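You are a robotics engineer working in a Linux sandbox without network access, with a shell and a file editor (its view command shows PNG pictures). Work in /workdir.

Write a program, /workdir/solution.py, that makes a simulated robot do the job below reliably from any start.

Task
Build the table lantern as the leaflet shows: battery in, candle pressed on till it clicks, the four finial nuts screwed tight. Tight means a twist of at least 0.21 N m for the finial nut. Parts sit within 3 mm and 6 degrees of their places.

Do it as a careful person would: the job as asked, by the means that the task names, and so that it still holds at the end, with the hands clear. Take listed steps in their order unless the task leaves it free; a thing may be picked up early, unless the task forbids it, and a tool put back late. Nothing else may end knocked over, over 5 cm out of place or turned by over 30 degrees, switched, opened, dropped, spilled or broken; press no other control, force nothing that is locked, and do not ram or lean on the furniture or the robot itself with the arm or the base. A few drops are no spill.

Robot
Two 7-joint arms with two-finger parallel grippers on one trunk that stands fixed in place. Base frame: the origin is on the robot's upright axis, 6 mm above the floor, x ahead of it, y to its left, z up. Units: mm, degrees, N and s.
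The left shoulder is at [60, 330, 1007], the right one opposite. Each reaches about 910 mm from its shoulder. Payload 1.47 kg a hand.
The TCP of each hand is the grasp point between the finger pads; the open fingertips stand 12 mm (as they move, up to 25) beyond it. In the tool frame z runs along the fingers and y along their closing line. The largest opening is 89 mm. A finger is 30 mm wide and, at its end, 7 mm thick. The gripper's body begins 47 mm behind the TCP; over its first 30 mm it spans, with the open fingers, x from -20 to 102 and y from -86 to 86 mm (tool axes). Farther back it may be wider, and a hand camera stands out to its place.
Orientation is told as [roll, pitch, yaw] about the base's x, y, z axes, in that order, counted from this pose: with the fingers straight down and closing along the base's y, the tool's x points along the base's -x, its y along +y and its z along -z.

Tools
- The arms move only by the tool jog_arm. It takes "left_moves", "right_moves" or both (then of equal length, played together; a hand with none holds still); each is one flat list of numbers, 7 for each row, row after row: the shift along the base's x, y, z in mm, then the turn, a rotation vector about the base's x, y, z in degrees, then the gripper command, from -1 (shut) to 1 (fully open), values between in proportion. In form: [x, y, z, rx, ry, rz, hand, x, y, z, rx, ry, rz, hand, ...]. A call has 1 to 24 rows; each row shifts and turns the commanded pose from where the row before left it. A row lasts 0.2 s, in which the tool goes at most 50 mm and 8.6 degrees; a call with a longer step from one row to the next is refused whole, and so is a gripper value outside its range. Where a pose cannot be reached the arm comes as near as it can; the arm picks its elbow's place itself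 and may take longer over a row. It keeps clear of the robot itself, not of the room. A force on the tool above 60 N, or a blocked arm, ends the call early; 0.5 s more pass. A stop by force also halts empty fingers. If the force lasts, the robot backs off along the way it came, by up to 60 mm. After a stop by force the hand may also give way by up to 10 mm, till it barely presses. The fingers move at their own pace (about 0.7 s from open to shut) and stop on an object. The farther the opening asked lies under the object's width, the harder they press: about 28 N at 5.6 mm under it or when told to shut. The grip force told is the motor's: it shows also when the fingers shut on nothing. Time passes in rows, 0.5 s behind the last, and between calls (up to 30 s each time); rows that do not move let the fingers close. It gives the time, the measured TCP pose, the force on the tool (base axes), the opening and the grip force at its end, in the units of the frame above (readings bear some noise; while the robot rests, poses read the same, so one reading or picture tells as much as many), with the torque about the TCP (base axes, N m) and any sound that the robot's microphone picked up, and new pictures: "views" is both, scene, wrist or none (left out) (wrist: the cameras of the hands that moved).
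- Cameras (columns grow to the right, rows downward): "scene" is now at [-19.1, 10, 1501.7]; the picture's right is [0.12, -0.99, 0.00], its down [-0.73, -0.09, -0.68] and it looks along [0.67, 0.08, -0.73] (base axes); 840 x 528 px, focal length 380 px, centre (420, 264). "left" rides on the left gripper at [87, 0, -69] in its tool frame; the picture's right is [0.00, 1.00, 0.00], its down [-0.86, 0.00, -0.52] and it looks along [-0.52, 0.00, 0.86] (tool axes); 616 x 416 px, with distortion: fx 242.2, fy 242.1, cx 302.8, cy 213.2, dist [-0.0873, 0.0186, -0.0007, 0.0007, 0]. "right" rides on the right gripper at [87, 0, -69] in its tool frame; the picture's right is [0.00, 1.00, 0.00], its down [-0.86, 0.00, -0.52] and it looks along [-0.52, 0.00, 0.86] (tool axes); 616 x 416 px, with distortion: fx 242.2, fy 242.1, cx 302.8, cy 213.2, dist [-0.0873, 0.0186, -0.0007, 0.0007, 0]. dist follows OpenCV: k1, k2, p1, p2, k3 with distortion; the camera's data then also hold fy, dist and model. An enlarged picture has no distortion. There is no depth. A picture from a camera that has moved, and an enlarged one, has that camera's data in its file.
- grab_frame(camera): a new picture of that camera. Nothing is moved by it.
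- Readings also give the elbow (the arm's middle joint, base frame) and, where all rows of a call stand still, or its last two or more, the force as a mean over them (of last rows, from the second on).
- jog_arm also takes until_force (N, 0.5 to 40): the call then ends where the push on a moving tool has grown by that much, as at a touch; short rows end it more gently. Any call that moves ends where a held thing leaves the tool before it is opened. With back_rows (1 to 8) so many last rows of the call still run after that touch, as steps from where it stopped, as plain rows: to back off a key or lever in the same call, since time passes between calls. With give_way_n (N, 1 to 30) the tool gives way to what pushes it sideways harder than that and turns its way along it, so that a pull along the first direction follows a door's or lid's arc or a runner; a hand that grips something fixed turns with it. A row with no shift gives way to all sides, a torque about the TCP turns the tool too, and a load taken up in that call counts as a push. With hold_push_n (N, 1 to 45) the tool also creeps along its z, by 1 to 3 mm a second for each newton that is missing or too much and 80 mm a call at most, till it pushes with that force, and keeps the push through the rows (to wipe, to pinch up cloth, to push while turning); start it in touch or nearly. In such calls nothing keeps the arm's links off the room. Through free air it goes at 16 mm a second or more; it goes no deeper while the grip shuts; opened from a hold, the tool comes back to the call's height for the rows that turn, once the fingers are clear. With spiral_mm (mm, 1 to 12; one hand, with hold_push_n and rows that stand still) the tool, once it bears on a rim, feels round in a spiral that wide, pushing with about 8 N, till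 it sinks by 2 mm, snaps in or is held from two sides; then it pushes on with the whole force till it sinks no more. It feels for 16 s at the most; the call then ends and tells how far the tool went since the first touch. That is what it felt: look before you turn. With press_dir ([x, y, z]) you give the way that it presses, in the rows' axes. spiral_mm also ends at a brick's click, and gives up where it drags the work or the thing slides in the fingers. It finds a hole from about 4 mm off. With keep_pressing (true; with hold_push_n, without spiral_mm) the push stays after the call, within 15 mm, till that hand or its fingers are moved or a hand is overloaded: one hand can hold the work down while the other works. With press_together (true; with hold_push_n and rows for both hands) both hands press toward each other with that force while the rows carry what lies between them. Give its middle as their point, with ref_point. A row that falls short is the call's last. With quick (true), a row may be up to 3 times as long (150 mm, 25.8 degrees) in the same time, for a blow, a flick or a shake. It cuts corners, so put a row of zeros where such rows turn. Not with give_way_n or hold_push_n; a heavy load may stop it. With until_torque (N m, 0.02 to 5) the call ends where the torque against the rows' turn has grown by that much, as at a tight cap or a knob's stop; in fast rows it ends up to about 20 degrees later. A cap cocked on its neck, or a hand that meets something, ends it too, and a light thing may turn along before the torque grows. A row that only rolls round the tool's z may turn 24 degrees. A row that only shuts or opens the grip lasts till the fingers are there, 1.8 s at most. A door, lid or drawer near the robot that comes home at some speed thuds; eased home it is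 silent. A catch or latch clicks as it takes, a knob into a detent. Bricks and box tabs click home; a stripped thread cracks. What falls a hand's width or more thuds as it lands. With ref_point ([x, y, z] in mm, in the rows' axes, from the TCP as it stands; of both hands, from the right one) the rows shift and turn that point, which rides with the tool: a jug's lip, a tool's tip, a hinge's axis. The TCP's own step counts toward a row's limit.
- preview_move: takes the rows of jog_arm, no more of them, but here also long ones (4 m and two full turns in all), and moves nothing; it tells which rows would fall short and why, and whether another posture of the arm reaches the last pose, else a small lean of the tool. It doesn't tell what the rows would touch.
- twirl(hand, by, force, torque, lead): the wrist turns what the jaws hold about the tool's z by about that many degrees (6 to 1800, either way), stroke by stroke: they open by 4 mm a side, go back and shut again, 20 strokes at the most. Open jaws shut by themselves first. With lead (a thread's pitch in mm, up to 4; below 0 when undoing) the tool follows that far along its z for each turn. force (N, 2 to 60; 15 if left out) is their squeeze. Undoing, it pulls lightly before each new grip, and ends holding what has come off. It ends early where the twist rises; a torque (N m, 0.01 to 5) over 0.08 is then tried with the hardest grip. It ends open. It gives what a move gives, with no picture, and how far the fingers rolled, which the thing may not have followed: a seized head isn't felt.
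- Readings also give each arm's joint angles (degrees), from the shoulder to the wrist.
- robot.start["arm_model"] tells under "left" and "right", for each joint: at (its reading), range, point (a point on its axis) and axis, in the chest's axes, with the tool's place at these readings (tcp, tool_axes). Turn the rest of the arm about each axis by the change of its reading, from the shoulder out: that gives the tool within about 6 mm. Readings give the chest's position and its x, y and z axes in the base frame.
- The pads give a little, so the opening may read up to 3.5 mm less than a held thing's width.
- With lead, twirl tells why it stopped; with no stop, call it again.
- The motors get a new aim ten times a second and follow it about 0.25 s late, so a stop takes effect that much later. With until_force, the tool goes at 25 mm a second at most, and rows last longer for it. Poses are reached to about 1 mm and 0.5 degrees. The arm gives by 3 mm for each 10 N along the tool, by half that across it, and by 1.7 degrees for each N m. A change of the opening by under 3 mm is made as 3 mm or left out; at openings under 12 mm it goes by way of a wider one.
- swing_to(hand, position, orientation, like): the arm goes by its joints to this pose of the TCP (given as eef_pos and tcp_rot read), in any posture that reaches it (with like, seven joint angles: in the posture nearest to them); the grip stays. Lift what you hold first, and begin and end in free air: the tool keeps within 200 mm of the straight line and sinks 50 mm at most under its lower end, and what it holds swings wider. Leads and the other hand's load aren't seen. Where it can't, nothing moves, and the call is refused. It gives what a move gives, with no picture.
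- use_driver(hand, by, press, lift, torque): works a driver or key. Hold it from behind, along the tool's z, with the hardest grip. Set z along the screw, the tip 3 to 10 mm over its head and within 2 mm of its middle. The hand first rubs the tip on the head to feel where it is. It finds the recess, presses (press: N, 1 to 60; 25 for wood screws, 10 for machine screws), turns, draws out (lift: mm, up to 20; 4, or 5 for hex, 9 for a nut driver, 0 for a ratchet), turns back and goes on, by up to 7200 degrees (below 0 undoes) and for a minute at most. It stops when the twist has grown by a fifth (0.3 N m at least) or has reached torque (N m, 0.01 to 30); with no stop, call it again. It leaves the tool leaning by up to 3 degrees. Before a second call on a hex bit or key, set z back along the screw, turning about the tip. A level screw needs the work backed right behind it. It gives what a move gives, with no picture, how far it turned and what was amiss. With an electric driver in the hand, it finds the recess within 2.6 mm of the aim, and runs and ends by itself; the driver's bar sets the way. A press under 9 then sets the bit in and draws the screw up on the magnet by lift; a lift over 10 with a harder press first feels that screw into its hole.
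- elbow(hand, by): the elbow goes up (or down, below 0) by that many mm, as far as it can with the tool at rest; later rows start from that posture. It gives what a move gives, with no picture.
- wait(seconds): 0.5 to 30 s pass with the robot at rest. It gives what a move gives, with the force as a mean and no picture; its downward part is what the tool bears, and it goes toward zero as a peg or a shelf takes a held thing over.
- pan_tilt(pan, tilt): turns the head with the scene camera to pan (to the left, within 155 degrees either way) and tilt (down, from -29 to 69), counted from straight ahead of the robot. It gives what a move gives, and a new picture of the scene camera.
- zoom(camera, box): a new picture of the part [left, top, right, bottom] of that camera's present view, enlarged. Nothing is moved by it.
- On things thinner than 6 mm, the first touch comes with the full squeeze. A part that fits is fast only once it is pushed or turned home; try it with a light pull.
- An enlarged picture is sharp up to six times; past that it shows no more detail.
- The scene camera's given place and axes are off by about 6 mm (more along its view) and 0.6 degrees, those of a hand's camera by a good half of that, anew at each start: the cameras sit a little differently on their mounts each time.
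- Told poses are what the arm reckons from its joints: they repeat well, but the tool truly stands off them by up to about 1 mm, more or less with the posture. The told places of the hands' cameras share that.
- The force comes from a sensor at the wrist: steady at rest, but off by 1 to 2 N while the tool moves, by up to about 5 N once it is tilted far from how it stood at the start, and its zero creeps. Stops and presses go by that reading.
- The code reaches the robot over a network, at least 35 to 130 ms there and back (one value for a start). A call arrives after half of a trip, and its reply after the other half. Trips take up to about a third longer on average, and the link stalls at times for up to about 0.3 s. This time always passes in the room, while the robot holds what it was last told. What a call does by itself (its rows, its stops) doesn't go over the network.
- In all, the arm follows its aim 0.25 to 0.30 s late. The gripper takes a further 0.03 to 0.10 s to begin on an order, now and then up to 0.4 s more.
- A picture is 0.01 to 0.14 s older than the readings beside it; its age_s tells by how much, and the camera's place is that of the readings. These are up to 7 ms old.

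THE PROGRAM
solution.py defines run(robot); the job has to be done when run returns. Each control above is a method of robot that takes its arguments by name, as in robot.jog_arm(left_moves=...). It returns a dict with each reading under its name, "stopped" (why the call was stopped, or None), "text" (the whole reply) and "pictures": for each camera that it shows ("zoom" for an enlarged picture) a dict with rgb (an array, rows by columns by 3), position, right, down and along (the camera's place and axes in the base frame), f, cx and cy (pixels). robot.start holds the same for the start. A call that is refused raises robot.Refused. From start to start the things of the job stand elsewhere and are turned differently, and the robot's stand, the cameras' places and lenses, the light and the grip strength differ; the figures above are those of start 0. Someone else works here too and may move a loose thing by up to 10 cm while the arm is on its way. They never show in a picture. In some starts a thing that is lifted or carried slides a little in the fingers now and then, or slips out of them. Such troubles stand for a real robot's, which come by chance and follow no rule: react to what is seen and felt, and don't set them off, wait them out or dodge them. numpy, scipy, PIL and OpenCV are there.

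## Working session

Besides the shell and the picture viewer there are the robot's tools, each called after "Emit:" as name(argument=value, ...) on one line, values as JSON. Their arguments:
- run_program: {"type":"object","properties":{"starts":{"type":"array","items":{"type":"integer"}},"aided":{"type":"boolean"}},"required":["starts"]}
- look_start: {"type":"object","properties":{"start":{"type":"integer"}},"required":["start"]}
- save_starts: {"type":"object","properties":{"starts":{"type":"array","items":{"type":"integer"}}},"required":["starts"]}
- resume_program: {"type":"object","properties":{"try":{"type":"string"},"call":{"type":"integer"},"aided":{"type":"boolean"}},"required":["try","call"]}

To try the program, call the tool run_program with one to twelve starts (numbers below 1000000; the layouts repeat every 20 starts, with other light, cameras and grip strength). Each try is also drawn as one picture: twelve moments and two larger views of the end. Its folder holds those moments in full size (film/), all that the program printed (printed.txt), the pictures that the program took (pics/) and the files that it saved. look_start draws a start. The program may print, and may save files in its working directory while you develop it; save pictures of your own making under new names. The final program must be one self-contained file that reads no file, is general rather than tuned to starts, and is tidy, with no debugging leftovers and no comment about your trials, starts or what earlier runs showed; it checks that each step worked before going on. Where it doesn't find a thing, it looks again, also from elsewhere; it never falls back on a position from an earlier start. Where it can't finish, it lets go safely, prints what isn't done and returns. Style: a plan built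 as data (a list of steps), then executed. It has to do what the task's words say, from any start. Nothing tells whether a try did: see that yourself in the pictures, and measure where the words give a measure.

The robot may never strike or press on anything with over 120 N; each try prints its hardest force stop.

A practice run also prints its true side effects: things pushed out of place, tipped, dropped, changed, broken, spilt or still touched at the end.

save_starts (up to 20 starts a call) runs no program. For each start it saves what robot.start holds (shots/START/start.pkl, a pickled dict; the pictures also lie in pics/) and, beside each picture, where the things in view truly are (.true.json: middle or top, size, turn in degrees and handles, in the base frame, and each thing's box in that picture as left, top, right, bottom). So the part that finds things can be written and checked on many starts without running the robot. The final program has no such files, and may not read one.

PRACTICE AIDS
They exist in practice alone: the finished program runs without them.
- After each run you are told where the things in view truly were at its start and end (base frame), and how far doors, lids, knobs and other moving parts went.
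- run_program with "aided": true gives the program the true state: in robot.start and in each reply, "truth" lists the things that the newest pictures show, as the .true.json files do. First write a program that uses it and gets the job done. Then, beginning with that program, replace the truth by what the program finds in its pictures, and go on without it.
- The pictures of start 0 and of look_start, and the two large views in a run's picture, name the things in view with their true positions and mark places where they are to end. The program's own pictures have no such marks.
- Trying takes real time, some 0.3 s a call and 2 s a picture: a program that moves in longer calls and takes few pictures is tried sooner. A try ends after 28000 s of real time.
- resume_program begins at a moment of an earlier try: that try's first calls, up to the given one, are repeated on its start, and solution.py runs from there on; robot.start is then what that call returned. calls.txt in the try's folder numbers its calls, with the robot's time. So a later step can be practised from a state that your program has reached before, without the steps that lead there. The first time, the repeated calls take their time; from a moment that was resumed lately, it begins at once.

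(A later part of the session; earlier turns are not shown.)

```bash
cd /workdir/dev; wc -l src/*.py; cat src/00_head.py src/10_geometry.py src/20_kit.py
```

```text
    22 src/00_head.py
   270 src/10_geometry.py
   200 src/20_kit.py
   299 src/30_vision.py
   303 src/40_robot.py
   244 src/50_job.py
   108 src/55_find.py
   180 src/60_take.py
   120 src/65_push.py
   347 src/70_seat.py
    92 src/90_plan.py
  2185 total
"""Builds the table lantern of the leaflet.

Every part is found by fitting its shape to the edges in the cameras' pictures. The job is a list of
steps (PLAN); each step is checked by sight and touch before the next one begins.
"""
import copy
import heapq
import itertools
from dataclasses import dataclass
from functools import cached_property, lru_cache

import cv2
import numpy as np
from numpy.linalg import inv, norm
from scipy.linalg import block_diag
from scipy.ndimage import gaussian_filter, map_coordinates
from scipy.spatial import cKDTree
from scipy.spatial.transform import Rotation

CORNERS = [(1, 1), (1, -1), (-1, -1), (-1, 1)]


# ---------------------------------------------------------------- poses (4 x 4, mm and degrees)

UP = np.array([0.0, 0.0, 1.0])
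DOWN = np.diag([1.0, -1.0, -1.0, 1.0])


def shift(x=0.0, y=0.0, z=0.0):
    pose = np.eye(4)
    pose[:3, 3] = x, y, z
    return pose


def turn(x=0.0, y=0.0, z=0.0):
    pose = np.eye(4)
    pose[:3, :3] = Rotation.from_rotvec([x, y, z], degrees=True).as_matrix()
    return pose


def from_vector(vector):
    return shift(*vector[:3]) @ turn(*vector[3:])


def to_vector(pose):
    return np.r_[pose[:3, 3], Rotation.from_matrix(pose[:3, :3]).as_rotvec(degrees=True)]


def upright(x, y, z, yaw=0.0):
    return shift(x, y, z) @ turn(z=yaw)


def carry(pose, points):
    return np.asarray(points, float) @ pose[:3, :3].T + pose[:3, 3]


def yaw_of(pose):
    return np.degrees(np.arctan2(pose[1, 0], pose[0, 0]))


def tilt_of(pose):
    return np.degrees(np.arccos(np.clip(pose[2, 2], -1, 1)))


def wrap(angle, period=360.0):
    return (angle + period / 2) % period - period / 2


def step_between(start, end):
    """The shift and the rotation vector, in the base's axes, that lead from one pose to another."""
    rotation = Rotation.from_matrix(end[:3, :3] @ start[:3, :3].T)
    return np.r_[end[:3, 3] - start[:3, 3], rotation.as_rotvec(degrees=True)]


def stepped(pose, step):
    moved = turn(*step[3:]) @ pose
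    moved[:3, 3] = pose[:3, 3] + step[:3]
    return moved


def heading(vector):
    return np.degrees(np.arctan2(vector[1], vector[0]))


def lever(points):
    """How points move for each mm and degree of a small step of their frame."""
    moves = np.zeros((len(points), 3, 6))
    moves[:, :, :3] = np.eye(3)
    moves[:, :, 3:] = np.radians(np.cross(np.eye(3), points[:, None]).transpose(0, 2, 1))
    return moves


class Unknown:
    """A pose under estimation. Its prior has six standard deviations: along its axes, and about them at the pivot."""

    def __init__(self, pose=np.eye(4), spread=(0,) * 6):
        self.pose = pose
        self.expect(spread)

    def expect(self, spread, pivot=(0, 0, 0)):
        self.prior, self.spread, self.pivot = self.pose, np.array(spread, float), np.array(pivot, float)
        return self

    def hold_fixed(self):
        return self.expect((0,) * 6)

    @property
    def weights(self):
        moves = np.r_[lever(self.pivot[None])[0], np.eye(6)[3:]]
        return moves.T @ np.diag(np.maximum(self.spread, 1e-5) ** -2) @ moves


# ---------------------------------------------------------------- shapes: edges to look for, solids that hide them

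class Shape:
    def __init__(self, pitch=3.0):
        self.pitch = pitch
        self.edges = np.zeros((0, 7))
        self.cones, self.boxes, self.drums = [], [], []

    def _add(self, points, tangents, weight):
        self.edges = np.r_[self.edges, np.c_[points, tangents, np.full(len(points), weight)]]
        return self

    def _along(self, a, b):
        length = np.linalg.norm(b - a)
        count = max(2, round(length / self.pitch))
        margin = min(0.25, 1.0 / length)
        shares = margin + (1 - 2 * margin) * (np.arange(count) + 0.5) / count
        return a + shares[:, None] * (b - a), np.tile((b - a) / length, (count, 1))

    def line(self, a, b, weight=1.0):
        return self._add(*self._along(np.array(a, float), np.array(b, float)), weight)

    def loop(self, corners, weight=1.0):
        for a, b in zip(corners, corners[1:] + corners[:1]):
            self.line(a, b, weight)
        return self

    def rectangle(self, length, width, z, x=0.0, y=0.0, weight=1.0):
        return self.loop([(x + i * length / 2, y + j * width / 2, z) for i, j in CORNERS], weight)

    def ring(self, radius, z, x=0.0, y=0.0, weight=1.0):
        count = max(14, round(2 * np.pi * radius / self.pitch))
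        angles = 2 * np.pi * np.arange(count) / count
        cos, sin = np.cos(angles), np.sin(angles)
        return self._add(np.c_[x + radius * cos, y + radius * sin, np.full(count, z)], np.c_[-sin, cos, 0 * cos], weight)

    def solid(self, low, high):
        self.boxes.append((np.array(low, float), np.array(high, float)))
        return self

    def block(self, length, width, bottom, top, x=0.0, y=0.0, foot=0.5):
        self.rectangle(length, width, top, x, y).rectangle(length, width, bottom, x, y, foot)
        for i, j in CORNERS:
            self.line((x + i * length / 2, y + j * width / 2, bottom), (x + i * length / 2, y + j * width / 2, top))
        return self.solid((x - length / 2, y - width / 2, bottom), (x + length / 2, y + width / 2, top))

    def lathe(self, profile, x=0.0, y=0.0):
        """A turned body from (radius, height, weight of the edge there) rows, bottom to top."""
        for radius, z, weight in profile:
            if weight:
                self.ring(radius, z, x, y, weight)
        for (r0, z0, _), (r1, z1, _) in zip(profile, profile[1:]):
            if z1 > z0:
                self.cones.append((x, y, r0, z0, r1, z1))
                shares = np.linspace(0, 1, 2 if r0 == r1 else 4)
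                for s, t in zip(shares, shares[1:]):
                    self.drums.append((x, y, r0 + (r1 - r0) * (s if r1 > r0 else t), z0 + (z1 - z0) * s, z0 + (z1 - z0) * t))
        return self

    def include(self, other, pose=np.eye(4)):
        """Adds another shape, upright and turned by quarter turns only."""
        edges = np.c_[carry(pose, other.edges[:, :3]), other.edges[:, 3:6] @ pose[:3, :3].T, other.edges[:, 6]]
        self.edges = np.r_[self.edges, edges]
        for box in other.boxes:
            self.solid(carry(pose, box).min(0), carry(pose, box).max(0))
        rise = pose[2, 3]
        self.cones += [(*carry(pose, (x, y, 0))[:2], r0, z0 + rise, r1, z1 + rise) for x, y, r0, z0, r1, z1 in other.cones]
        self.drums += [(*carry(pose, (x, y, 0))[:2], r, z0 + rise, z1 + rise) for x, y, r, z0, z1 in other.drums]
        return self

    def between(self, low, high):
        """The same solids with only those edges that lie between these two corners."""
        shape = Shape().include(self)
        shape.edges = self.edges[((self.edges[:, :3] > low) & (self.edges[:, :3] < high)).all(1)]
        shape.cones = [(x, y, r0, max(z0, low[2]) if r0 == r1 else z0, r1, z1) for x, y, r0, z0, r1, z1 in self.cones
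                       if low[0] < x < high[0] and low[1] < y < high[1] and low[2] < z1 < high[2]]
        return shape

    def outline(self, eye):
        """Rows of point, tangent and weight: the fixed edges, and the round sides' outlines as seen from eye."""
        rows = [self.edges]
        for x, y, r0, z0, r1, z1 in self.cones:
            cosine = (r0 + (r1 - r0) / (z1 - z0) * (eye[2] - z0)) / max(np.hypot(eye[0] - x, eye[1] - y), 1e-6)
            if abs(cosine) < 0.95 and z1 - z0 > 2.5:
                for side in (-1, 1):
                    angle = np.arctan2(eye[1] - y, eye[0] - x) + side * np.arccos(cosine)
                    out = np.array([np.cos(angle), np.sin(angle), 0.0])
                    points, tangents = self._along(r0 * out + (x, y, z0), r1 * out + (x, y, z1))
                    rows.append(np.c_[points, tangents, np.ones(len(points))])
        return np.concatenate(rows)

    def hits(self, points, rays, grow=0.0):
        """After how many of its lengths each ray from its point meets the solids, each made larger by grow."""
        rays = np.where(np.abs(rays) < 1e-9, 1e-9, rays)
        spans = [(np.ones((1, len(rays))), 0)]
        if self.boxes:
            boxes = np.array(self.boxes)[..., None]
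            enter, leave = 0, np.inf
            for axis in range(3):
                a, b = ((boxes[:, end, axis] + more - points[..., axis]) / rays[:, axis] for end, more in ((0, -grow), (1, grow)))
                enter, leave = np.maximum(enter, np.minimum(a, b)), np.minimum(leave, np.maximum(a, b))
            spans.append((enter, leave))
        if self.drums:
            x, y, radius, bottom, top = np.array(self.drums).T[..., None]
            x, y, flat = points[..., 0] - x, points[..., 1] - y, (rays[:, :2] ** 2).sum(1)
            middle = -(x * rays[:, 0] + y * rays[:, 1]) / flat
            half = np.sqrt(np.maximum(middle ** 2 - (x ** 2 + y ** 2 - (radius + grow) ** 2) / flat, 0))
            a, b = (bottom - grow - points[..., 2]) / rays[:, 2], (top + grow - points[..., 2]) / rays[:, 2]
            spans.append((np.maximum(np.maximum(np.minimum(a, b), middle - half), 0), np.minimum(np.maximum(a, b), middle + half)))
        return np.concatenate([np.where(enter < leave, enter, np.inf) for enter, leave in spans]).min(0)

    def hides(self, points, eye, grow):
        return self.hits(points, eye - points, grow) < 1

    def gaps(self, points):
        """Each point's distance from the solids."""
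        gaps = np.full(len(points), np.inf)
        for low, high in self.boxes:
            gaps = np.minimum(gaps, np.linalg.norm(np.maximum(np.maximum(low - points, points - high), 0), axis=1))
        for x, y, radius, bottom, top in self.drums:
            across = np.maximum(np.hypot(points[:, 0] - x, points[:, 1] - y) - radius, 0)
            gaps = np.minimum(gaps, np.hypot(across, np.maximum(np.maximum(bottom - points[:, 2], points[:, 2] - top), 0)))
        return gaps

    def apart(self, pose, other):
        """How far the shape's corners are apart at these two poses, at most."""
        return norm(carry(pose, self.corners) - carry(other, self.corners), axis=1).max()

    @cached_property
    def skin(self):
        """Points on the edges and the round sides, for telling how near two shapes come."""
        sides = [self.outline(1e4 * way)[len(self.edges):] for way in np.eye(3)[:2]]
        return np.concatenate([self.edges, *sides])[:, :3]

    @cached_property
    def corners(self):
        return np.array(list(itertools.product(*zip(self.skin.min(0), self.skin.max(0)))))


class Body(Unknown):
    """A shape at a pose in the base frame."""

    def __init__(self, shape, pose, spread=(0,) * 6):
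        super().__init__(pose, spread)
        self.shape = shape

    @property
    def place(self):
        return self.pose[:3, 3]

    @property
    def corners(self):
        return carry(self.pose, self.shape.corners)

    @property
    def middle(self):
        return self.corners.mean(0)

    def gaps(self, points):
        return self.shape.gaps(carry(inv(self.pose), points))

    def gap(self, others, enough=30.0):
        """The distance to the nearest of the other bodies, if it is less than enough."""
        gap, low, high = enough, self.corners.min(0), self.corners.max(0)
        for other, corners in ((other, other.corners) for other in others if gap > 0):
            if (np.maximum(low - corners.max(0), corners.min(0) - high) > gap).any():
                continue
            for a, b in ((self, other), (other, self)):
                points = carry(inv(b.pose) @ a.pose, a.shape.skin)
                near = ((points > b.shape.corners[0] - gap) & (points < b.shape.corners[-1] + gap)).all(1)
                if near.any():
                    gap = min(gap, b.shape.gaps(points[near]).min())
        return gap

    def hides(self, points, eye, grow):
        back = inv(self.pose)
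        return self.shape.hides(carry(back, points), carry(back, eye), grow)

    def hits(self, points, rays, grow=0.0):
        return self.shape.hits(carry(inv(self.pose), points), rays @ self.pose[:3, :3], grow)
# ---------------------------------------------------------------- the kit

ROD = 52.0          # the rods stand this far from the base's middle lines
PLATE = 10.0        # thickness of the tray and of the rack


def base_shape():
    shape = Shape(4).block(149, 149, 4, 25.7).rectangle(146.6, 146.6, 30).solid((-73.3, -73.3, 0), (73.3, 73.3, 30))
    shape.include(Shape(2).lathe([(18.5, 30, 0.5), (18.5, 36.5, 1)]).ring(15.5, 36.5))
    for i, j in CORNERS:
        shape.rectangle(23.1, 23.1, 30, i * ROD, j * ROD, 0.5)
        shape.lathe([(3, 30, 0), (3, 187, 0), (2, 188, 0.5)], i * ROD, j * ROD)
    return shape


def post_shape():
    shape = Shape(3).rectangle(7.2, 7.2, 140).solid((-4.3, -4.3, 0), (4.3, 4.3, 140))
    for i, j in CORNERS:
        shape.block(7.6, 7.6, 0, 140, i * 7.15, j * 7.15, foot=1)
    shape.edges[np.abs(shape.edges[:, 5]) > 0.5, 6] = 0.25
    return shape


def board_shape(height):
    shape = Shape(3).block(91, 5, 0, height, foot=1)
    shape.edges[np.abs(shape.edges[:, 4]) > 0.5, 6] = 3
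    return shape


def panel_shape():
    shape = board_shape(99)
    for y in (-2.5, 2.5):
        shape.loop([(37.5 * i, y, 49.5 + 43.5 * j) for i, j in CORNERS], 0.6)
    return shape


def frame_shape():
    shape = Shape(3).rectangle(136, 136, 0, weight=0.5).rectangle(136, 136, 10).ring(34.5, 10)
    quarter = Shape(3).line((68, 68, 0), (68, 68, 10)).ring(3.8, 10, ROD, ROD)
    for x, y in ((34.5, -68), (31, 15), (24.4, 24.4), (15, 31)):
        quarter.solid((x, y, 0), (68, 68, 10))
    for yaw in range(0, 360, 90):
        shape.include(quarter, turn(z=yaw))
    return shape


def tray_shape():
    shape = Shape(5).block(279, 298, 0, PLATE, 5.5, -0.5)
    fittings = Shape(5).block(140, 9, PLATE, PLATE + 8, -57.6, 35).block(140, 9, PLATE, PLATE + 8, -57.6, 118)
    fittings.edges[:, 6] = 0
    for x, y in PINS:
        fittings.lathe([(2.5, PLATE, 0), (2.5, PLATE + 32, 0)], x, y)
    return shape.include(fittings)


def rack_shape():
    shape = Shape(5).block(218, 249, 0, PLATE)
    for x, side in itertools.product(SLOTS, (-1, 1)):
        shape.include(Shape(12).block(6, 226, PLATE, PLATE + 10, x + 6.25 * side, foot=0))
    return shape


@dataclass(eq=False)
class Kind:
    """A kind of part. Heights count from its underside; a board's x runs along its length."""
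    name: str
    shape: Shape
    fold: int           # how many turns about its upright axis leave it as it was (0: it is round)
    store: str          # "tray" or "rack"
    homes: list         # where the kit keeps it in that store
    seats: list         # where it belongs on the base
    gates: tuple        # heights over the seat at which it enters what guides it
    width: float        # between the pads
    play: float         # how much wider the fingers come and go
    tips: float         # height of the fingertips that hold it
    shoulder: float     # height up to which the pads bear on it
    leans: tuple        # leans of the tool with which it may be seated
    grips: tuple = ((0, 0, 0),)     # offsets of the grips
    fall: float = 0     # how far it may slide down by itself where the hand cannot follow
    topples: bool = False
    likenesses: tuple = ()          # turns about its middle after which it has nearly the same outline

    @property
    def height(self):
        return self.shape.corners[-1, 2]

    @cached_property
    def turns(self):
        return [turn(z=angle) for angle in range(0, 360, 360 // (self.fold or 12))]

    @cached_property
    def symmetries(self):
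        """The turns that leave it as it was; all but the round parts are the same upside down."""
        return self.turns + [self.inverted @ spin for spin in self.turns if self.fold]

    @cached_property
    def faces(self):
        """Where the pads may bear: a frame with its y along the closing line, spots between the pads, the least bite."""
        half = self.shape.corners[-1, 0] * (self.fold > 0)
        xs, zs = np.linspace(-half, half, 1 + int(half / 1.5)), np.linspace(0, self.shoulder, 31)
        faces = [(np.eye(4), np.array([(x, 0, z) for x in xs for z in zs]), 6 if self.store == "rack" else 3)]
        if self.store == "rack" and self.height < 60:
            faces.append((shift(z=self.height / 2) @ turn(x=90), np.array([(x, y, self.height / 2) for x in xs for y in (-2.5, 2.5)]), 1.5))
        return faces if self.topples or self.store == "rack" else []

    def width_along(self, axis):
        return self.width if abs(axis[2]) < 0.5 else self.height

    @property
    def tumbled(self):
        """How far its pose may be off after a fall."""
        swing = np.degrees(5 / norm(np.ptp(self.shape.corners, axis=0) / 2))
        return 5, 5, 5, swing, swing, 10 * (self.fold > 0)

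    @property
    def inverted(self):
        return shift(z=self.height) @ turn(x=180)

    @property
    def mistakes(self):
        return [shift(z=self.height / 2) @ turn(*angles) @ shift(z=-self.height / 2) for angles in self.likenesses]

    def lying(self, yaw):
        """Its pose on its side, with its top toward yaw."""
        return turn(z=yaw) @ shift(-self.height / 2, 0, self.width / 2) @ turn(y=90) @ turn(z=90)


SLOTS = (-75, -25, 25, 75)
PINS = [(x, y) for x in (-104.1, -39.1) for y in (-95, -30)]
RODS = [(ROD, -ROD), (ROD, ROD), (-ROD, -ROD), (-ROD, ROD)]
SIDES = [(ROD, 0, 90), (0, ROD, 0), (0, -ROD, 0), (-ROD, 0, 90)]

BASE = base_shape()
TABLE = Shape(40).block(600, 1400, -30, 0, x=300)
TRAY = tray_shape()
RACK = rack_shape()
BATTERY = Kind("battery", Shape(2).lathe([(15, 0, 0.7), (15, 20, 1)]).ring(5, 21), 0,
               "tray", [shift(117.4, 14.5, PLATE)], [shift(z=30)],
               gates=(6.5,), width=30, play=12, tips=8, shoulder=20, leans=(0, 5, 10), topples=True,
               likenesses=((0, 180, 0),))
CANDLE = Kind("candle", Shape(2).lathe([(22.5, 0, 0.7), (22.5, 55, 1)]).lathe([(1.5, 55, 0), (5, 64.5, 0), (0.6, 79, 0)]), 0,
              "tray", [shift(52.4, 14.5, PLATE)], [shift(z=30)],
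              gates=(6.5,), width=45, play=13, tips=26, shoulder=55, leans=(0, 5, 10), topples=True)
POST = Kind("post", post_shape(), 4,
            "tray", [shift(x, y, PLATE) for x, y in PINS], [shift(x, y, 26) for x, y in RODS],
            gates=(162, 149, 4), width=22, play=16, tips=110, shoulder=140, leans=(0, 5, 10, 15, 20, 25), topples=True,
            likenesses=((0, 0, 22), (0, 0, 45), (0, 0, 68)))
SKIRT = Kind("skirt board", board_shape(36), 2,
             "rack", [upright(x, 62, PLATE, 90) for x in SLOTS], [upright(x, y, 30, yaw) for x, y, yaw in SIDES],
             gates=(136,), width=5, play=15, tips=20, shoulder=36, leans=(0, 4, 8), grips=((11, 0, 0),), fall=62)
PANEL = Kind("lattice panel", panel_shape(), 2,
             "rack", [upright(x, -62, PLATE, 90) for x in SLOTS], [upright(x, y, 66, yaw) for x, y, yaw in SIDES],
             gates=(100,), width=5, play=15, tips=78, shoulder=99, leans=(0, 5, 10, 15, 20, 25), likenesses=((0, 90, 0),))
FRAME = Kind("top frame", frame_shape(), 4,
             "tray", [shift(-57.6, 78, PLATE + 8)], [shift(z=166)],
             gates=(22, 9), width=35, play=19, tips=-4, shoulder=10, leans=(0, 5),
             grips=tuple((0, y, z) for z in (0, 5.5) for y in (51, -51)))
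NUT = Kind("finial nut", Shape(1.5).lathe([(11.5, 0, 0.7), (11.5, 15, 1), (6, 18.5, 0), (7.5, 22, 1), (2, 28, 1)]), 0,
           "tray", [shift(x, y, PLATE) for x in (41.4, 101.4) for y in (-116, -56)], [shift(x, y, 176) for x, y in RODS],
           gates=(12,), width=23, play=13, tips=3, shoulder=15, leans=(0, 5, 10, 15, 20), topples=True,
           likenesses=((0, 180, 0),))
ROOF = Kind("roof", Shape(3).lathe([(33.5, 0, 0.5), (33.5, 8, 0), (45, 8, 0.7), (45, 10.5, 1), (8, 28, 0), (11, 28, 0.6), (11, 44, 1)]), 0,
            "tray", [shift(92.4, 102, PLATE)], [shift(z=168)],
            gates=(8,), width=22, play=16, tips=29.5, shoulder=44, leans=(0, 4, 8, 12))
KINDS = [BATTERY, CANDLE, POST, SKIRT, PANEL, FRAME, NUT, ROOF]
NUB = BATTERY.shape.between((-6, -6, 20.5), (6, 6, 22))


def stocked(store, shape):
    """The tray or the rack with all its parts at home, as one shape."""
    whole = Shape().include(shape)
    for kind in KINDS:
        for home in kind.homes if kind.store == store else []:
            whole.include(kind.shape, home)
    return whole


class Part(Body):
    def __init__(self, kind, pose):
        super().__init__(kind.shape, pose)
        self.kind = kind

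    @property
    def stands(self):
        return tilt_of(self.pose) < (10 if self.kind.store == "rack" else 4.5)

    @property
    def freedom(self):
        """How far its pose may be off while it rests; boards lean a little in their slots."""
        if not self.stands:
            return np.multiply(self.kind.tumbled, 0.3)
        return 4, 4, 0.5, 3 * (self.kind.store == "rack"), 0, 5 * (self.kind.fold > 0)

    @property
    def swing(self):
        return 5 * (self.kind.fold > 0 or not self.stands)

    @property
    def straightened(self):
        return upright(*self.place, yaw_of(self.pose)) if self.stands else self.pose
```

```bash
cd /workdir/dev; cat src/30_vision.py
```

```text
# ---------------------------------------------------------------- seeing: edge search and edge fit

SHAPE_ERROR = 0.15
TINTS = np.array([[1, 1, 1], [1.5, 0, -1.5], [-1, 2, -1]]).T / 3    # brightness, red against blue, green against both


class View:
    """An enlarged (undistorted) picture. Its true pose is told pose, then mount error, then the arm's sag."""

    def __init__(self, picture, mount, screens=()):
        self.told = camera_pose(picture)
        self.mount, self.sag, self.screens = mount, Unknown(), list(screens)
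        self.focal = picture["f"]
        self.centre = np.array([picture["cx"], picture["cy"]]) - 0.5
        self.rgb = np.asarray(picture["rgb"], np.float32)
        self.size = np.array(self.rgb.shape[1::-1])
        self.tones = np.log(self.rgb + 30)
        smooth = cv2.GaussianBlur(self.tones, (0, 0), 1.0)
        self.grain = max(0.0025, float(np.median(norm(smooth[:, 2:] - smooth[:, :-2], axis=2))) / 2)
        self.depth, self.oddness, self._maps = None, None, {}

    @property
    def pose(self):
        return self.told @ self.mount.pose @ self.sag.pose

    def pixels(self, points):
        seen = carry(inv(self.pose), points)
        return self.centre + self.focal * seen[..., :2] / np.maximum(seen[..., 2:], 1.0)

    def scale(self, point):
        """Pixels for each mm at this point."""
        return self.focal / max(carry(inv(self.pose), point)[2], 30.0)

    def inside(self, pixels, margin=3):
        return ((pixels > margin) & (pixels < self.size - 1 - margin)).all(-1)

    def normals(self, points, tangents):
        along = self.pixels(points + 0.1 * tangents) - self.pixels(points)
        return along[:, ::-1] * (1, -1) / np.maximum(norm(along, axis=1, keepdims=True), 1e-9)

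    def facing(self, body, most=3000, framed=False):
        """At most so many of the body's edge rows, in its own frame, that it does not hide itself."""
        eye = carry(inv(body.pose), self.pose[:3, 3])
        rows = body.shape.outline(eye)
        rows = rows[rows[:, 6] > 0]
        if framed:
            rows = rows[self.inside(self.pixels(carry(body.pose, rows[:, :3])))]
        rows = rows[::1 + len(rows) // most]
        return rows[~body.shape.hides(rows[:, :3], eye, -0.25)]

    def unhidden(self, body, rows, others):
        points, eye = carry(body.pose, rows[:, :3]), self.pose[:3, 3]
        hidden = np.zeros(len(rows), bool)
        for other in others:
            if other is not body:
                hidden |= other.hides(points, eye, -0.25)
        for screen in self.screens:
            hidden |= screen.hides(points, eye, 0.0)
        return rows[~hidden]

    def visible(self, body, others=()):
        """The body's edge rows that are in the picture and that nothing known hides."""
        return self.unhidden(body, self.facing(body, framed=True), others)

    def edges_near(self, points, tangents, reach):
        """Along each point's normal: the normal, and the places and strengths of the four strongest edges."""
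        centres, normals = self.pixels(points), self.normals(points, tangents)
        offsets = np.arange(-np.ceil(reach) - 3, np.ceil(reach) + 3.1, 0.5, dtype=np.float32)
        profile = 0
        for side in (-2.4, -1.2, 0, 1.2, 2.4):
            spots = (centres + side * normals[:, ::-1] * (1, -1))[:, None] + offsets[:, None] * normals[:, None]
            profile = profile + cv2.remap(self.rgb, spots.astype(np.float32), None, cv2.INTER_LINEAR,
                                          borderMode=cv2.BORDER_REPLICATE) / 5
        profile = cv2.GaussianBlur(profile, (9, 1), 1.5)
        level = (profile[:, 2:] + profile[:, :-2]) / 2 + 30
        slope = norm(profile[:, 2:] - profile[:, :-2], axis=2)
        before, here, after = slope[:, :-2], slope[:, 1:-1], slope[:, 2:]
        contrast = np.where((here > before) & (here >= after), here / level.mean(2)[:, 1:-1], 0)
        places = offsets[2:-2] + 0.25 * (before - after) / np.minimum(before - 2 * here + after, -1e-9)
        best = np.argsort(-contrast, axis=1)[:, :4]
        contrast, places = np.take_along_axis(contrast, best, 1), np.take_along_axis(places, best, 1)
        strength = contrast ** 2 / (contrast ** 2 + (4 * self.grain) ** 2)
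        strength *= np.sqrt(contrast / np.maximum(contrast[:, :1], 1e-9))
        return normals, (normals * centres).sum(1, keepdims=True) + places, strength

    def edge_maps(self, slack):
        """For twelve directions of the normal: how clear an edge lies within slack pixels."""
        slack = int(np.clip(round(slack), 1, 12))
        if slack not in self._maps:
            smooth = cv2.GaussianBlur(self.tones, (0, 0), 1.0)
            across, down = (cv2.Sobel(smooth, -1, *order, scale=1 / 8) for order in ((1, 0), (0, 1)))
            xx, xy, yy = (cv2.GaussianBlur((a * b).sum(2), (0, 0), 1.0)
                          for a, b in ((across, across), (across, down), (down, down)))
            energy = xx + yy + (4 * self.grain) ** 2
            disc = cv2.getStructuringElement(cv2.MORPH_ELLIPSE, (2 * slack - 1,) * 2)
            maps = []
            for angle in np.arange(12) * np.pi / 6:
                match = np.maximum(((xx - yy) * np.cos(angle) + 2 * xy * np.sin(angle)) / energy, 0) ** 3
                maps.append(cv2.GaussianBlur(cv2.dilate(match.astype(np.float32), disc), (0, 0), 0.5 * slack))
            self._maps[slack] = np.array(maps)
        return self._maps[slack]

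    def compare(self, things):
        """Notes for each pixel how far away the known things are, and how unlike their face there it looks (0 to 1)."""
        tints = cv2.resize(self.tones, None, fx=0.5, fy=0.5, interpolation=cv2.INTER_AREA) @ TINTS
        lines, columns = np.indices(tints.shape[:2])
        rays = np.dstack([(np.dstack([columns, lines]) * 2 + 0.5 - self.centre) / self.focal, np.ones(lines.shape)]) @ self.pose[:3, :3].T
        depths = np.array([thing.hits(self.pose[:3, 3], rays.reshape(-1, 3)).reshape(lines.shape) for thing in [*things, *self.screens]])
        depth = np.nan_to_num(depths.min(0), posinf=0)
        faces = 3 * depths.argmin(0) + np.abs(np.cross(*np.gradient(rays * depth[..., None], axis=(0, 1)))).argmax(-1)
        oddness = np.full(lines.shape, 9.0)
        for face in np.unique(faces[depth > 0]):
            mask = (faces == face) & (depth > 0)
            near = cv2.dilate(mask.astype(np.uint8), np.ones((3, 3))) > 0
            usual = np.median(tints[mask], axis=0)
            spread = 1.5 * np.median(np.abs(tints[mask] - usual), axis=0) + (0.05, 0.012, 0.008)
            oddness[near] = np.minimum(oddness[near], norm((tints[near] - usual) / spread, axis=1))
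        self.depth, self.oddness = depth, np.clip(oddness / 3 - 0.6, 0, 1)

    def strangeness(self, points):
        """The oddness at the points; nan where they are not in sight."""
        pixels = self.pixels(points)
        columns, lines = (pixels * self.inside(pixels)[:, None] / 2 + 0.25).astype(int).T
        seen = self.inside(pixels) & (carry(inv(self.pose), points)[:, 2] < self.depth[lines, columns] + 2)
        return np.where(seen, self.oddness[lines, columns], np.nan)


def camera_pose(picture):
    pose = shift(*picture["position"])
    pose[:3, :3] = Rotation.from_matrix(np.c_[picture["right"], picture["down"], picture["along"]]).as_matrix()
    return pose


def edge_match(view, maps, body, shifts, others):
    """How much of the body's edges the picture shows at each of its shifts, and how much there is to show."""
    whole = view.facing(body, most=400)
    rows = view.unhidden(body, whole, others)
    points = carry(body.pose, rows[:, :3])
    normals = view.normals(points, rows[:, 3:6] @ body.pose[:3, :3].T)
    bins = np.round(np.arctan2(normals[:, 1], normals[:, 0]) * 12 / np.pi).astype(int) % 12
    pixels = view.pixels(points + shifts[:, None])
    framed = view.inside(pixels, 0)
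    columns, lines = np.moveaxis(np.round(pixels * framed[..., None]).astype(int), -1, 0)
    return np.where(framed, maps[bins, lines, columns], 0.25) @ rows[:, 6], max(rows[:, 6].sum(), 0.5 * whole[:, 6].sum())


def search(views, shape, poses, reach, pitch, others=(), keep=4, admit=None):
    """The best matches, as (score, pose), among the given poses shifted level by up to reach (x and y).

    admit tells at which of some places the shape's middle may be."""
    reach = np.broadcast_to(reach, 2)
    counts = np.ceil(reach / (12 * pitch)).astype(int)
    half = reach / counts
    xs, ys = (np.arange(-round(h / pitch), round(h / pitch) + 1) * pitch for h in half)
    grid = np.array([(x, y, 0) for x in xs for y in ys])
    tiles = [(2 * np.array(cell) + 1) * half - reach for cell in np.ndindex(*counts)]
    maps = [view.edge_maps((0.7 * pitch + view.sag.spread[0] / 2) * view.scale(poses[0][:3, 3])) for view in views]
    matches = []
    for pose, tile in itertools.product(poses, tiles):
        body = Body(shape, shift(*tile) @ pose)
        shifts = grid[admit(body.middle + grid)] if admit else grid
        if len(shifts):
            shown, whole = zip(*(edge_match(*sight, body, shifts, others) for sight in zip(views, maps)))
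            scores = sum(shown) / sum(whole)
            matches += [(scores[index], shift(*shifts[index]) @ body.pose) for index in np.argsort(-scores)[:6]]
    best = []
    for score, pose in sorted(matches, key=lambda match: -match[0]):
        if len(best) < keep and all(shape.apart(pose, other) > 3 * pitch for _, other in best):
            best.append((score, pose))
    return best


def fit(views, bodies, others=(), slack=3.0, cameras=()):
    """Adjusts the bodies, the views' sags and the given cameras' mounts till the bodies' edges lie on the pictures'."""
    unknowns = {id(u): u for u in [*bodies, *(c.mount for c in cameras), *(v.sag for v in views)] if u.spread.any()}
    slots = {key: slice(6 * i, 6 * i + 6) for i, key in enumerate(unknowns)}
    weights = block_diag(*(u.weights for u in unknowns.values()))
    for share in (1, 0.55, 0.3, 0.15, 0.08, 0):
        sightings = []
        for view, body in itertools.product(views, bodies):
            rows = view.visible(body, [*bodies, *others])
            if len(rows) >= 4:
                points = carry(body.pose, rows[:, :3])
                blur = max(0.8, share * slack * view.scale(points.mean(0)))
                found = view.edges_near(points, rows[:, 3:6] @ body.pose[:3, :3].T, min(2.5 * blur, 40))
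                sightings.append((view, body, rows, blur, *found))
        for _ in range(4):
            matrix = weights.copy()
            vector = -weights @ np.concatenate([to_vector(inv(u.prior) @ u.pose) for u in unknowns.values()])
            for view, body, rows, blur, normals, places, strength in sightings:
                relative = inv(view.pose) @ body.pose
                seen = carry(relative, rows[:, :3])
                flat = seen[:, :2] / seen[:, 2:]
                misses = places - (normals * (view.centre + view.focal * flat)).sum(1, keepdims=True)
                likely = strength * np.exp(-0.5 * (misses / blur) ** 2)
                likely /= likely.sum(1, keepdims=True) + 0.15
                miss = (likely * misses).sum(1) / np.maximum(likely.sum(1), 1e-9)
                variance = (0.5 * blur) ** 2 + (SHAPE_ERROR * view.focal / seen[:, 2]) ** 2
                weight = rows[:, 6] * likely.sum(1) / (1 + len(rows) / 30) / variance
                pull = view.focal / seen[:, 2:] * np.c_[normals, -(normals * flat).sum(1)]
                jacobian = np.zeros((len(rows), len(weights)))
                of_camera = -np.einsum("ni,nij->nj", pull, lever(seen))
                of_body = np.einsum("ni,nij->nj", pull @ relative[:3, :3], lever(rows[:, :3]))
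                for unknown, block in ((body, of_body), (view.mount, of_camera), (view.sag, of_camera)):
                    if id(unknown) in slots:
                        jacobian[:, slots[id(unknown)]] = block
                matrix += jacobian.T @ (weight[:, None] * jacobian)
                vector += jacobian.T @ (weight * miss)
            change = np.linalg.solve(matrix, vector)
            for key, unknown in unknowns.items():
                unknown.pose = unknown.pose @ from_vector(change[slots[key]])


def support(views, body, others=(), least=0.25):
    """The share of the body's visible edges that the pictures confirm; low where under least of it is in view."""
    confirmed, expected, whole = 0.0, 0.0, 0.0
    for view in views:
        rows = view.visible(body, others)
        whole = max(whole, view.facing(body)[:, 6].sum())
        if len(rows) >= 4:
            points = carry(body.pose, rows[:, :3])
            leeway = max(1.0, 0.35 * view.scale(points.mean(0)))
            normals, places, strength = view.edges_near(points, rows[:, 3:6] @ body.pose[:3, :3].T, 2 * leeway)
            misses = places - (normals * view.pixels(points)).sum(1, keepdims=True)
            confirmed += rows[:, 6] @ (strength * np.exp(-0.5 * (misses / leeway) ** 2)).max(1)
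            expected += rows[:, 6].sum()
    return confirmed / max(expected, least * whole, 1e-9)


def fit_best(views, body, starts, others, spread, slack, pivot=(0, 0, 0)):
    """Fits the body from each of the starts and keeps the best, in doubt the nearest; returns its support."""
    others, trials = [other for other in others if other is not body], []
    for start in starts:
        trial = Body(body.shape, start).expect(spread, pivot)
        fit(views, [trial], others, slack=slack)
        share = support(views, trial, others)
        trials.append((share - 0.004 * min(body.shape.apart(trial.pose, body.pose), 10), share, trial.pose))
        for view in views:
            view.sag.pose = view.sag.prior
    _, share, body.pose = max(trials, key=lambda trial: trial[0])
    return share


def track(views, body, others, reach, swing, spread, rises=(0,)):
    """Looks for the body within reach mm and swing degrees of its pose and moves it to the best match.

    Returns the support for that match."""
    pitch = float(np.clip(reach / 8, 1, 3))
    step = np.degrees(3 * pitch / norm(np.ptp(body.corners[:, :2], axis=0)))
    angles = np.linspace(-swing, swing, 1 + 2 * int(np.ceil(swing / step)))
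    poses = [shift(*body.middle + rise * UP) @ turn(z=angle) @ shift(*-body.middle) @ body.pose
             for angle in angles for rise in rises]
    matches = search(views, body.shape, poses, reach, pitch, [other for other in others if other is not body], keep=2)
    starts = [body.pose] + [pose for score, pose in matches if score > 0.8 * matches[0][0]]
    return fit_best(views, body, starts, others, spread, 1.5 * pitch)


def strange_room(views, corner, size, cell):
    """For each cell of a room: how well the views agree that something unknown is in it."""
    cells = np.moveaxis(np.indices(np.round(size / cell).astype(int)), 0, -1)
    votes = np.array([view.strangeness(corner + cell * cells.reshape(-1, 3)) for view in views])
    count = np.isfinite(votes).sum(0)
    room = np.nansum(votes, 0) / (count + 0.5) + np.nan_to_num(votes, nan=1).min(0) * (count > 1)
    return room.reshape(cells.shape[:3]) / 2


def fill_room(views, shape, corner, size, cell, breed, tries=1200):
    """Poses at which the shape fills out something unknown in this room, the best first.

    They are found by random descent; with breed, the worse tries start anew from the better ones."""
    room, dice, middle = strange_room(views, corner, size, cell), np.random.default_rng(0), shape.corners.mean(0)
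    skin, half = dice.choice(shape.skin, 60, replace=False) - middle, shape.corners[-1] - middle
    probes = np.r_[skin * (1 / cell - 0.5 / half), skin * (1 / cell + 2.5 / half)]
    weights = np.repeat([1, -0.5], len(skin)) / len(skin)
    chances = (room ** 3 / (gaussian_filter(room ** 3, 5) + 0.01)).ravel() + 1e-12
    places = np.transpose(np.unravel_index(dice.choice(room.size, tries, p=chances / chances.sum()), room.shape)) * 1.0
    turns = Rotation.from_euler("xyz", np.c_[90 * dice.integers(4, size=(tries, 2)), dice.uniform(0, 360, tries)], degrees=True).as_matrix()
    for stride, blur in ((4, 2.0), (2.5, 1.4), (1.5, 1.0), (0.8, 0.7), (0.4, 0.5)):
        blurred, scores = gaussian_filter(room, blur), np.full(tries, -1.0)
        for _ in range(25):
            moves = dice.normal(0, stride, (2, tries, 3)) * dice.integers(2, size=(2, tries, 3))
            new_places, new_turns = places + moves[0], Rotation.from_rotvec(moves[1] * cell / norm(half)).as_matrix() @ turns
            spots = (new_turns @ probes.T + new_places[..., None]).transpose(1, 0, 2)
            new_scores = map_coordinates(blurred, spots, order=0) @ weights
            better = new_scores > scores
            places[better], turns[better], scores[better] = new_places[better], new_turns[better], new_scores[better]
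        order = np.repeat(np.argsort(-scores), 1 + breed)[:tries]
        places, turns, scores = places[order], turns[order], scores[order]
    for place, rotation in zip(places[scores > 0.1], turns):
        yield np.r_[np.c_[rotation, corner + cell * place - rotation @ middle], np.eye(4)[3:]]


def distinct(shape, poses, gap, keep):
    """Bodies at the first of the poses that stick out of each other by more than the gap."""
    bodies = []
    for pose in poses:
        if len(bodies) < keep and all(other.gaps(carry(pose, shape.skin[::3])).max() > gap for other in bodies):
            bodies.append(Body(shape, pose))
    return bodies
```

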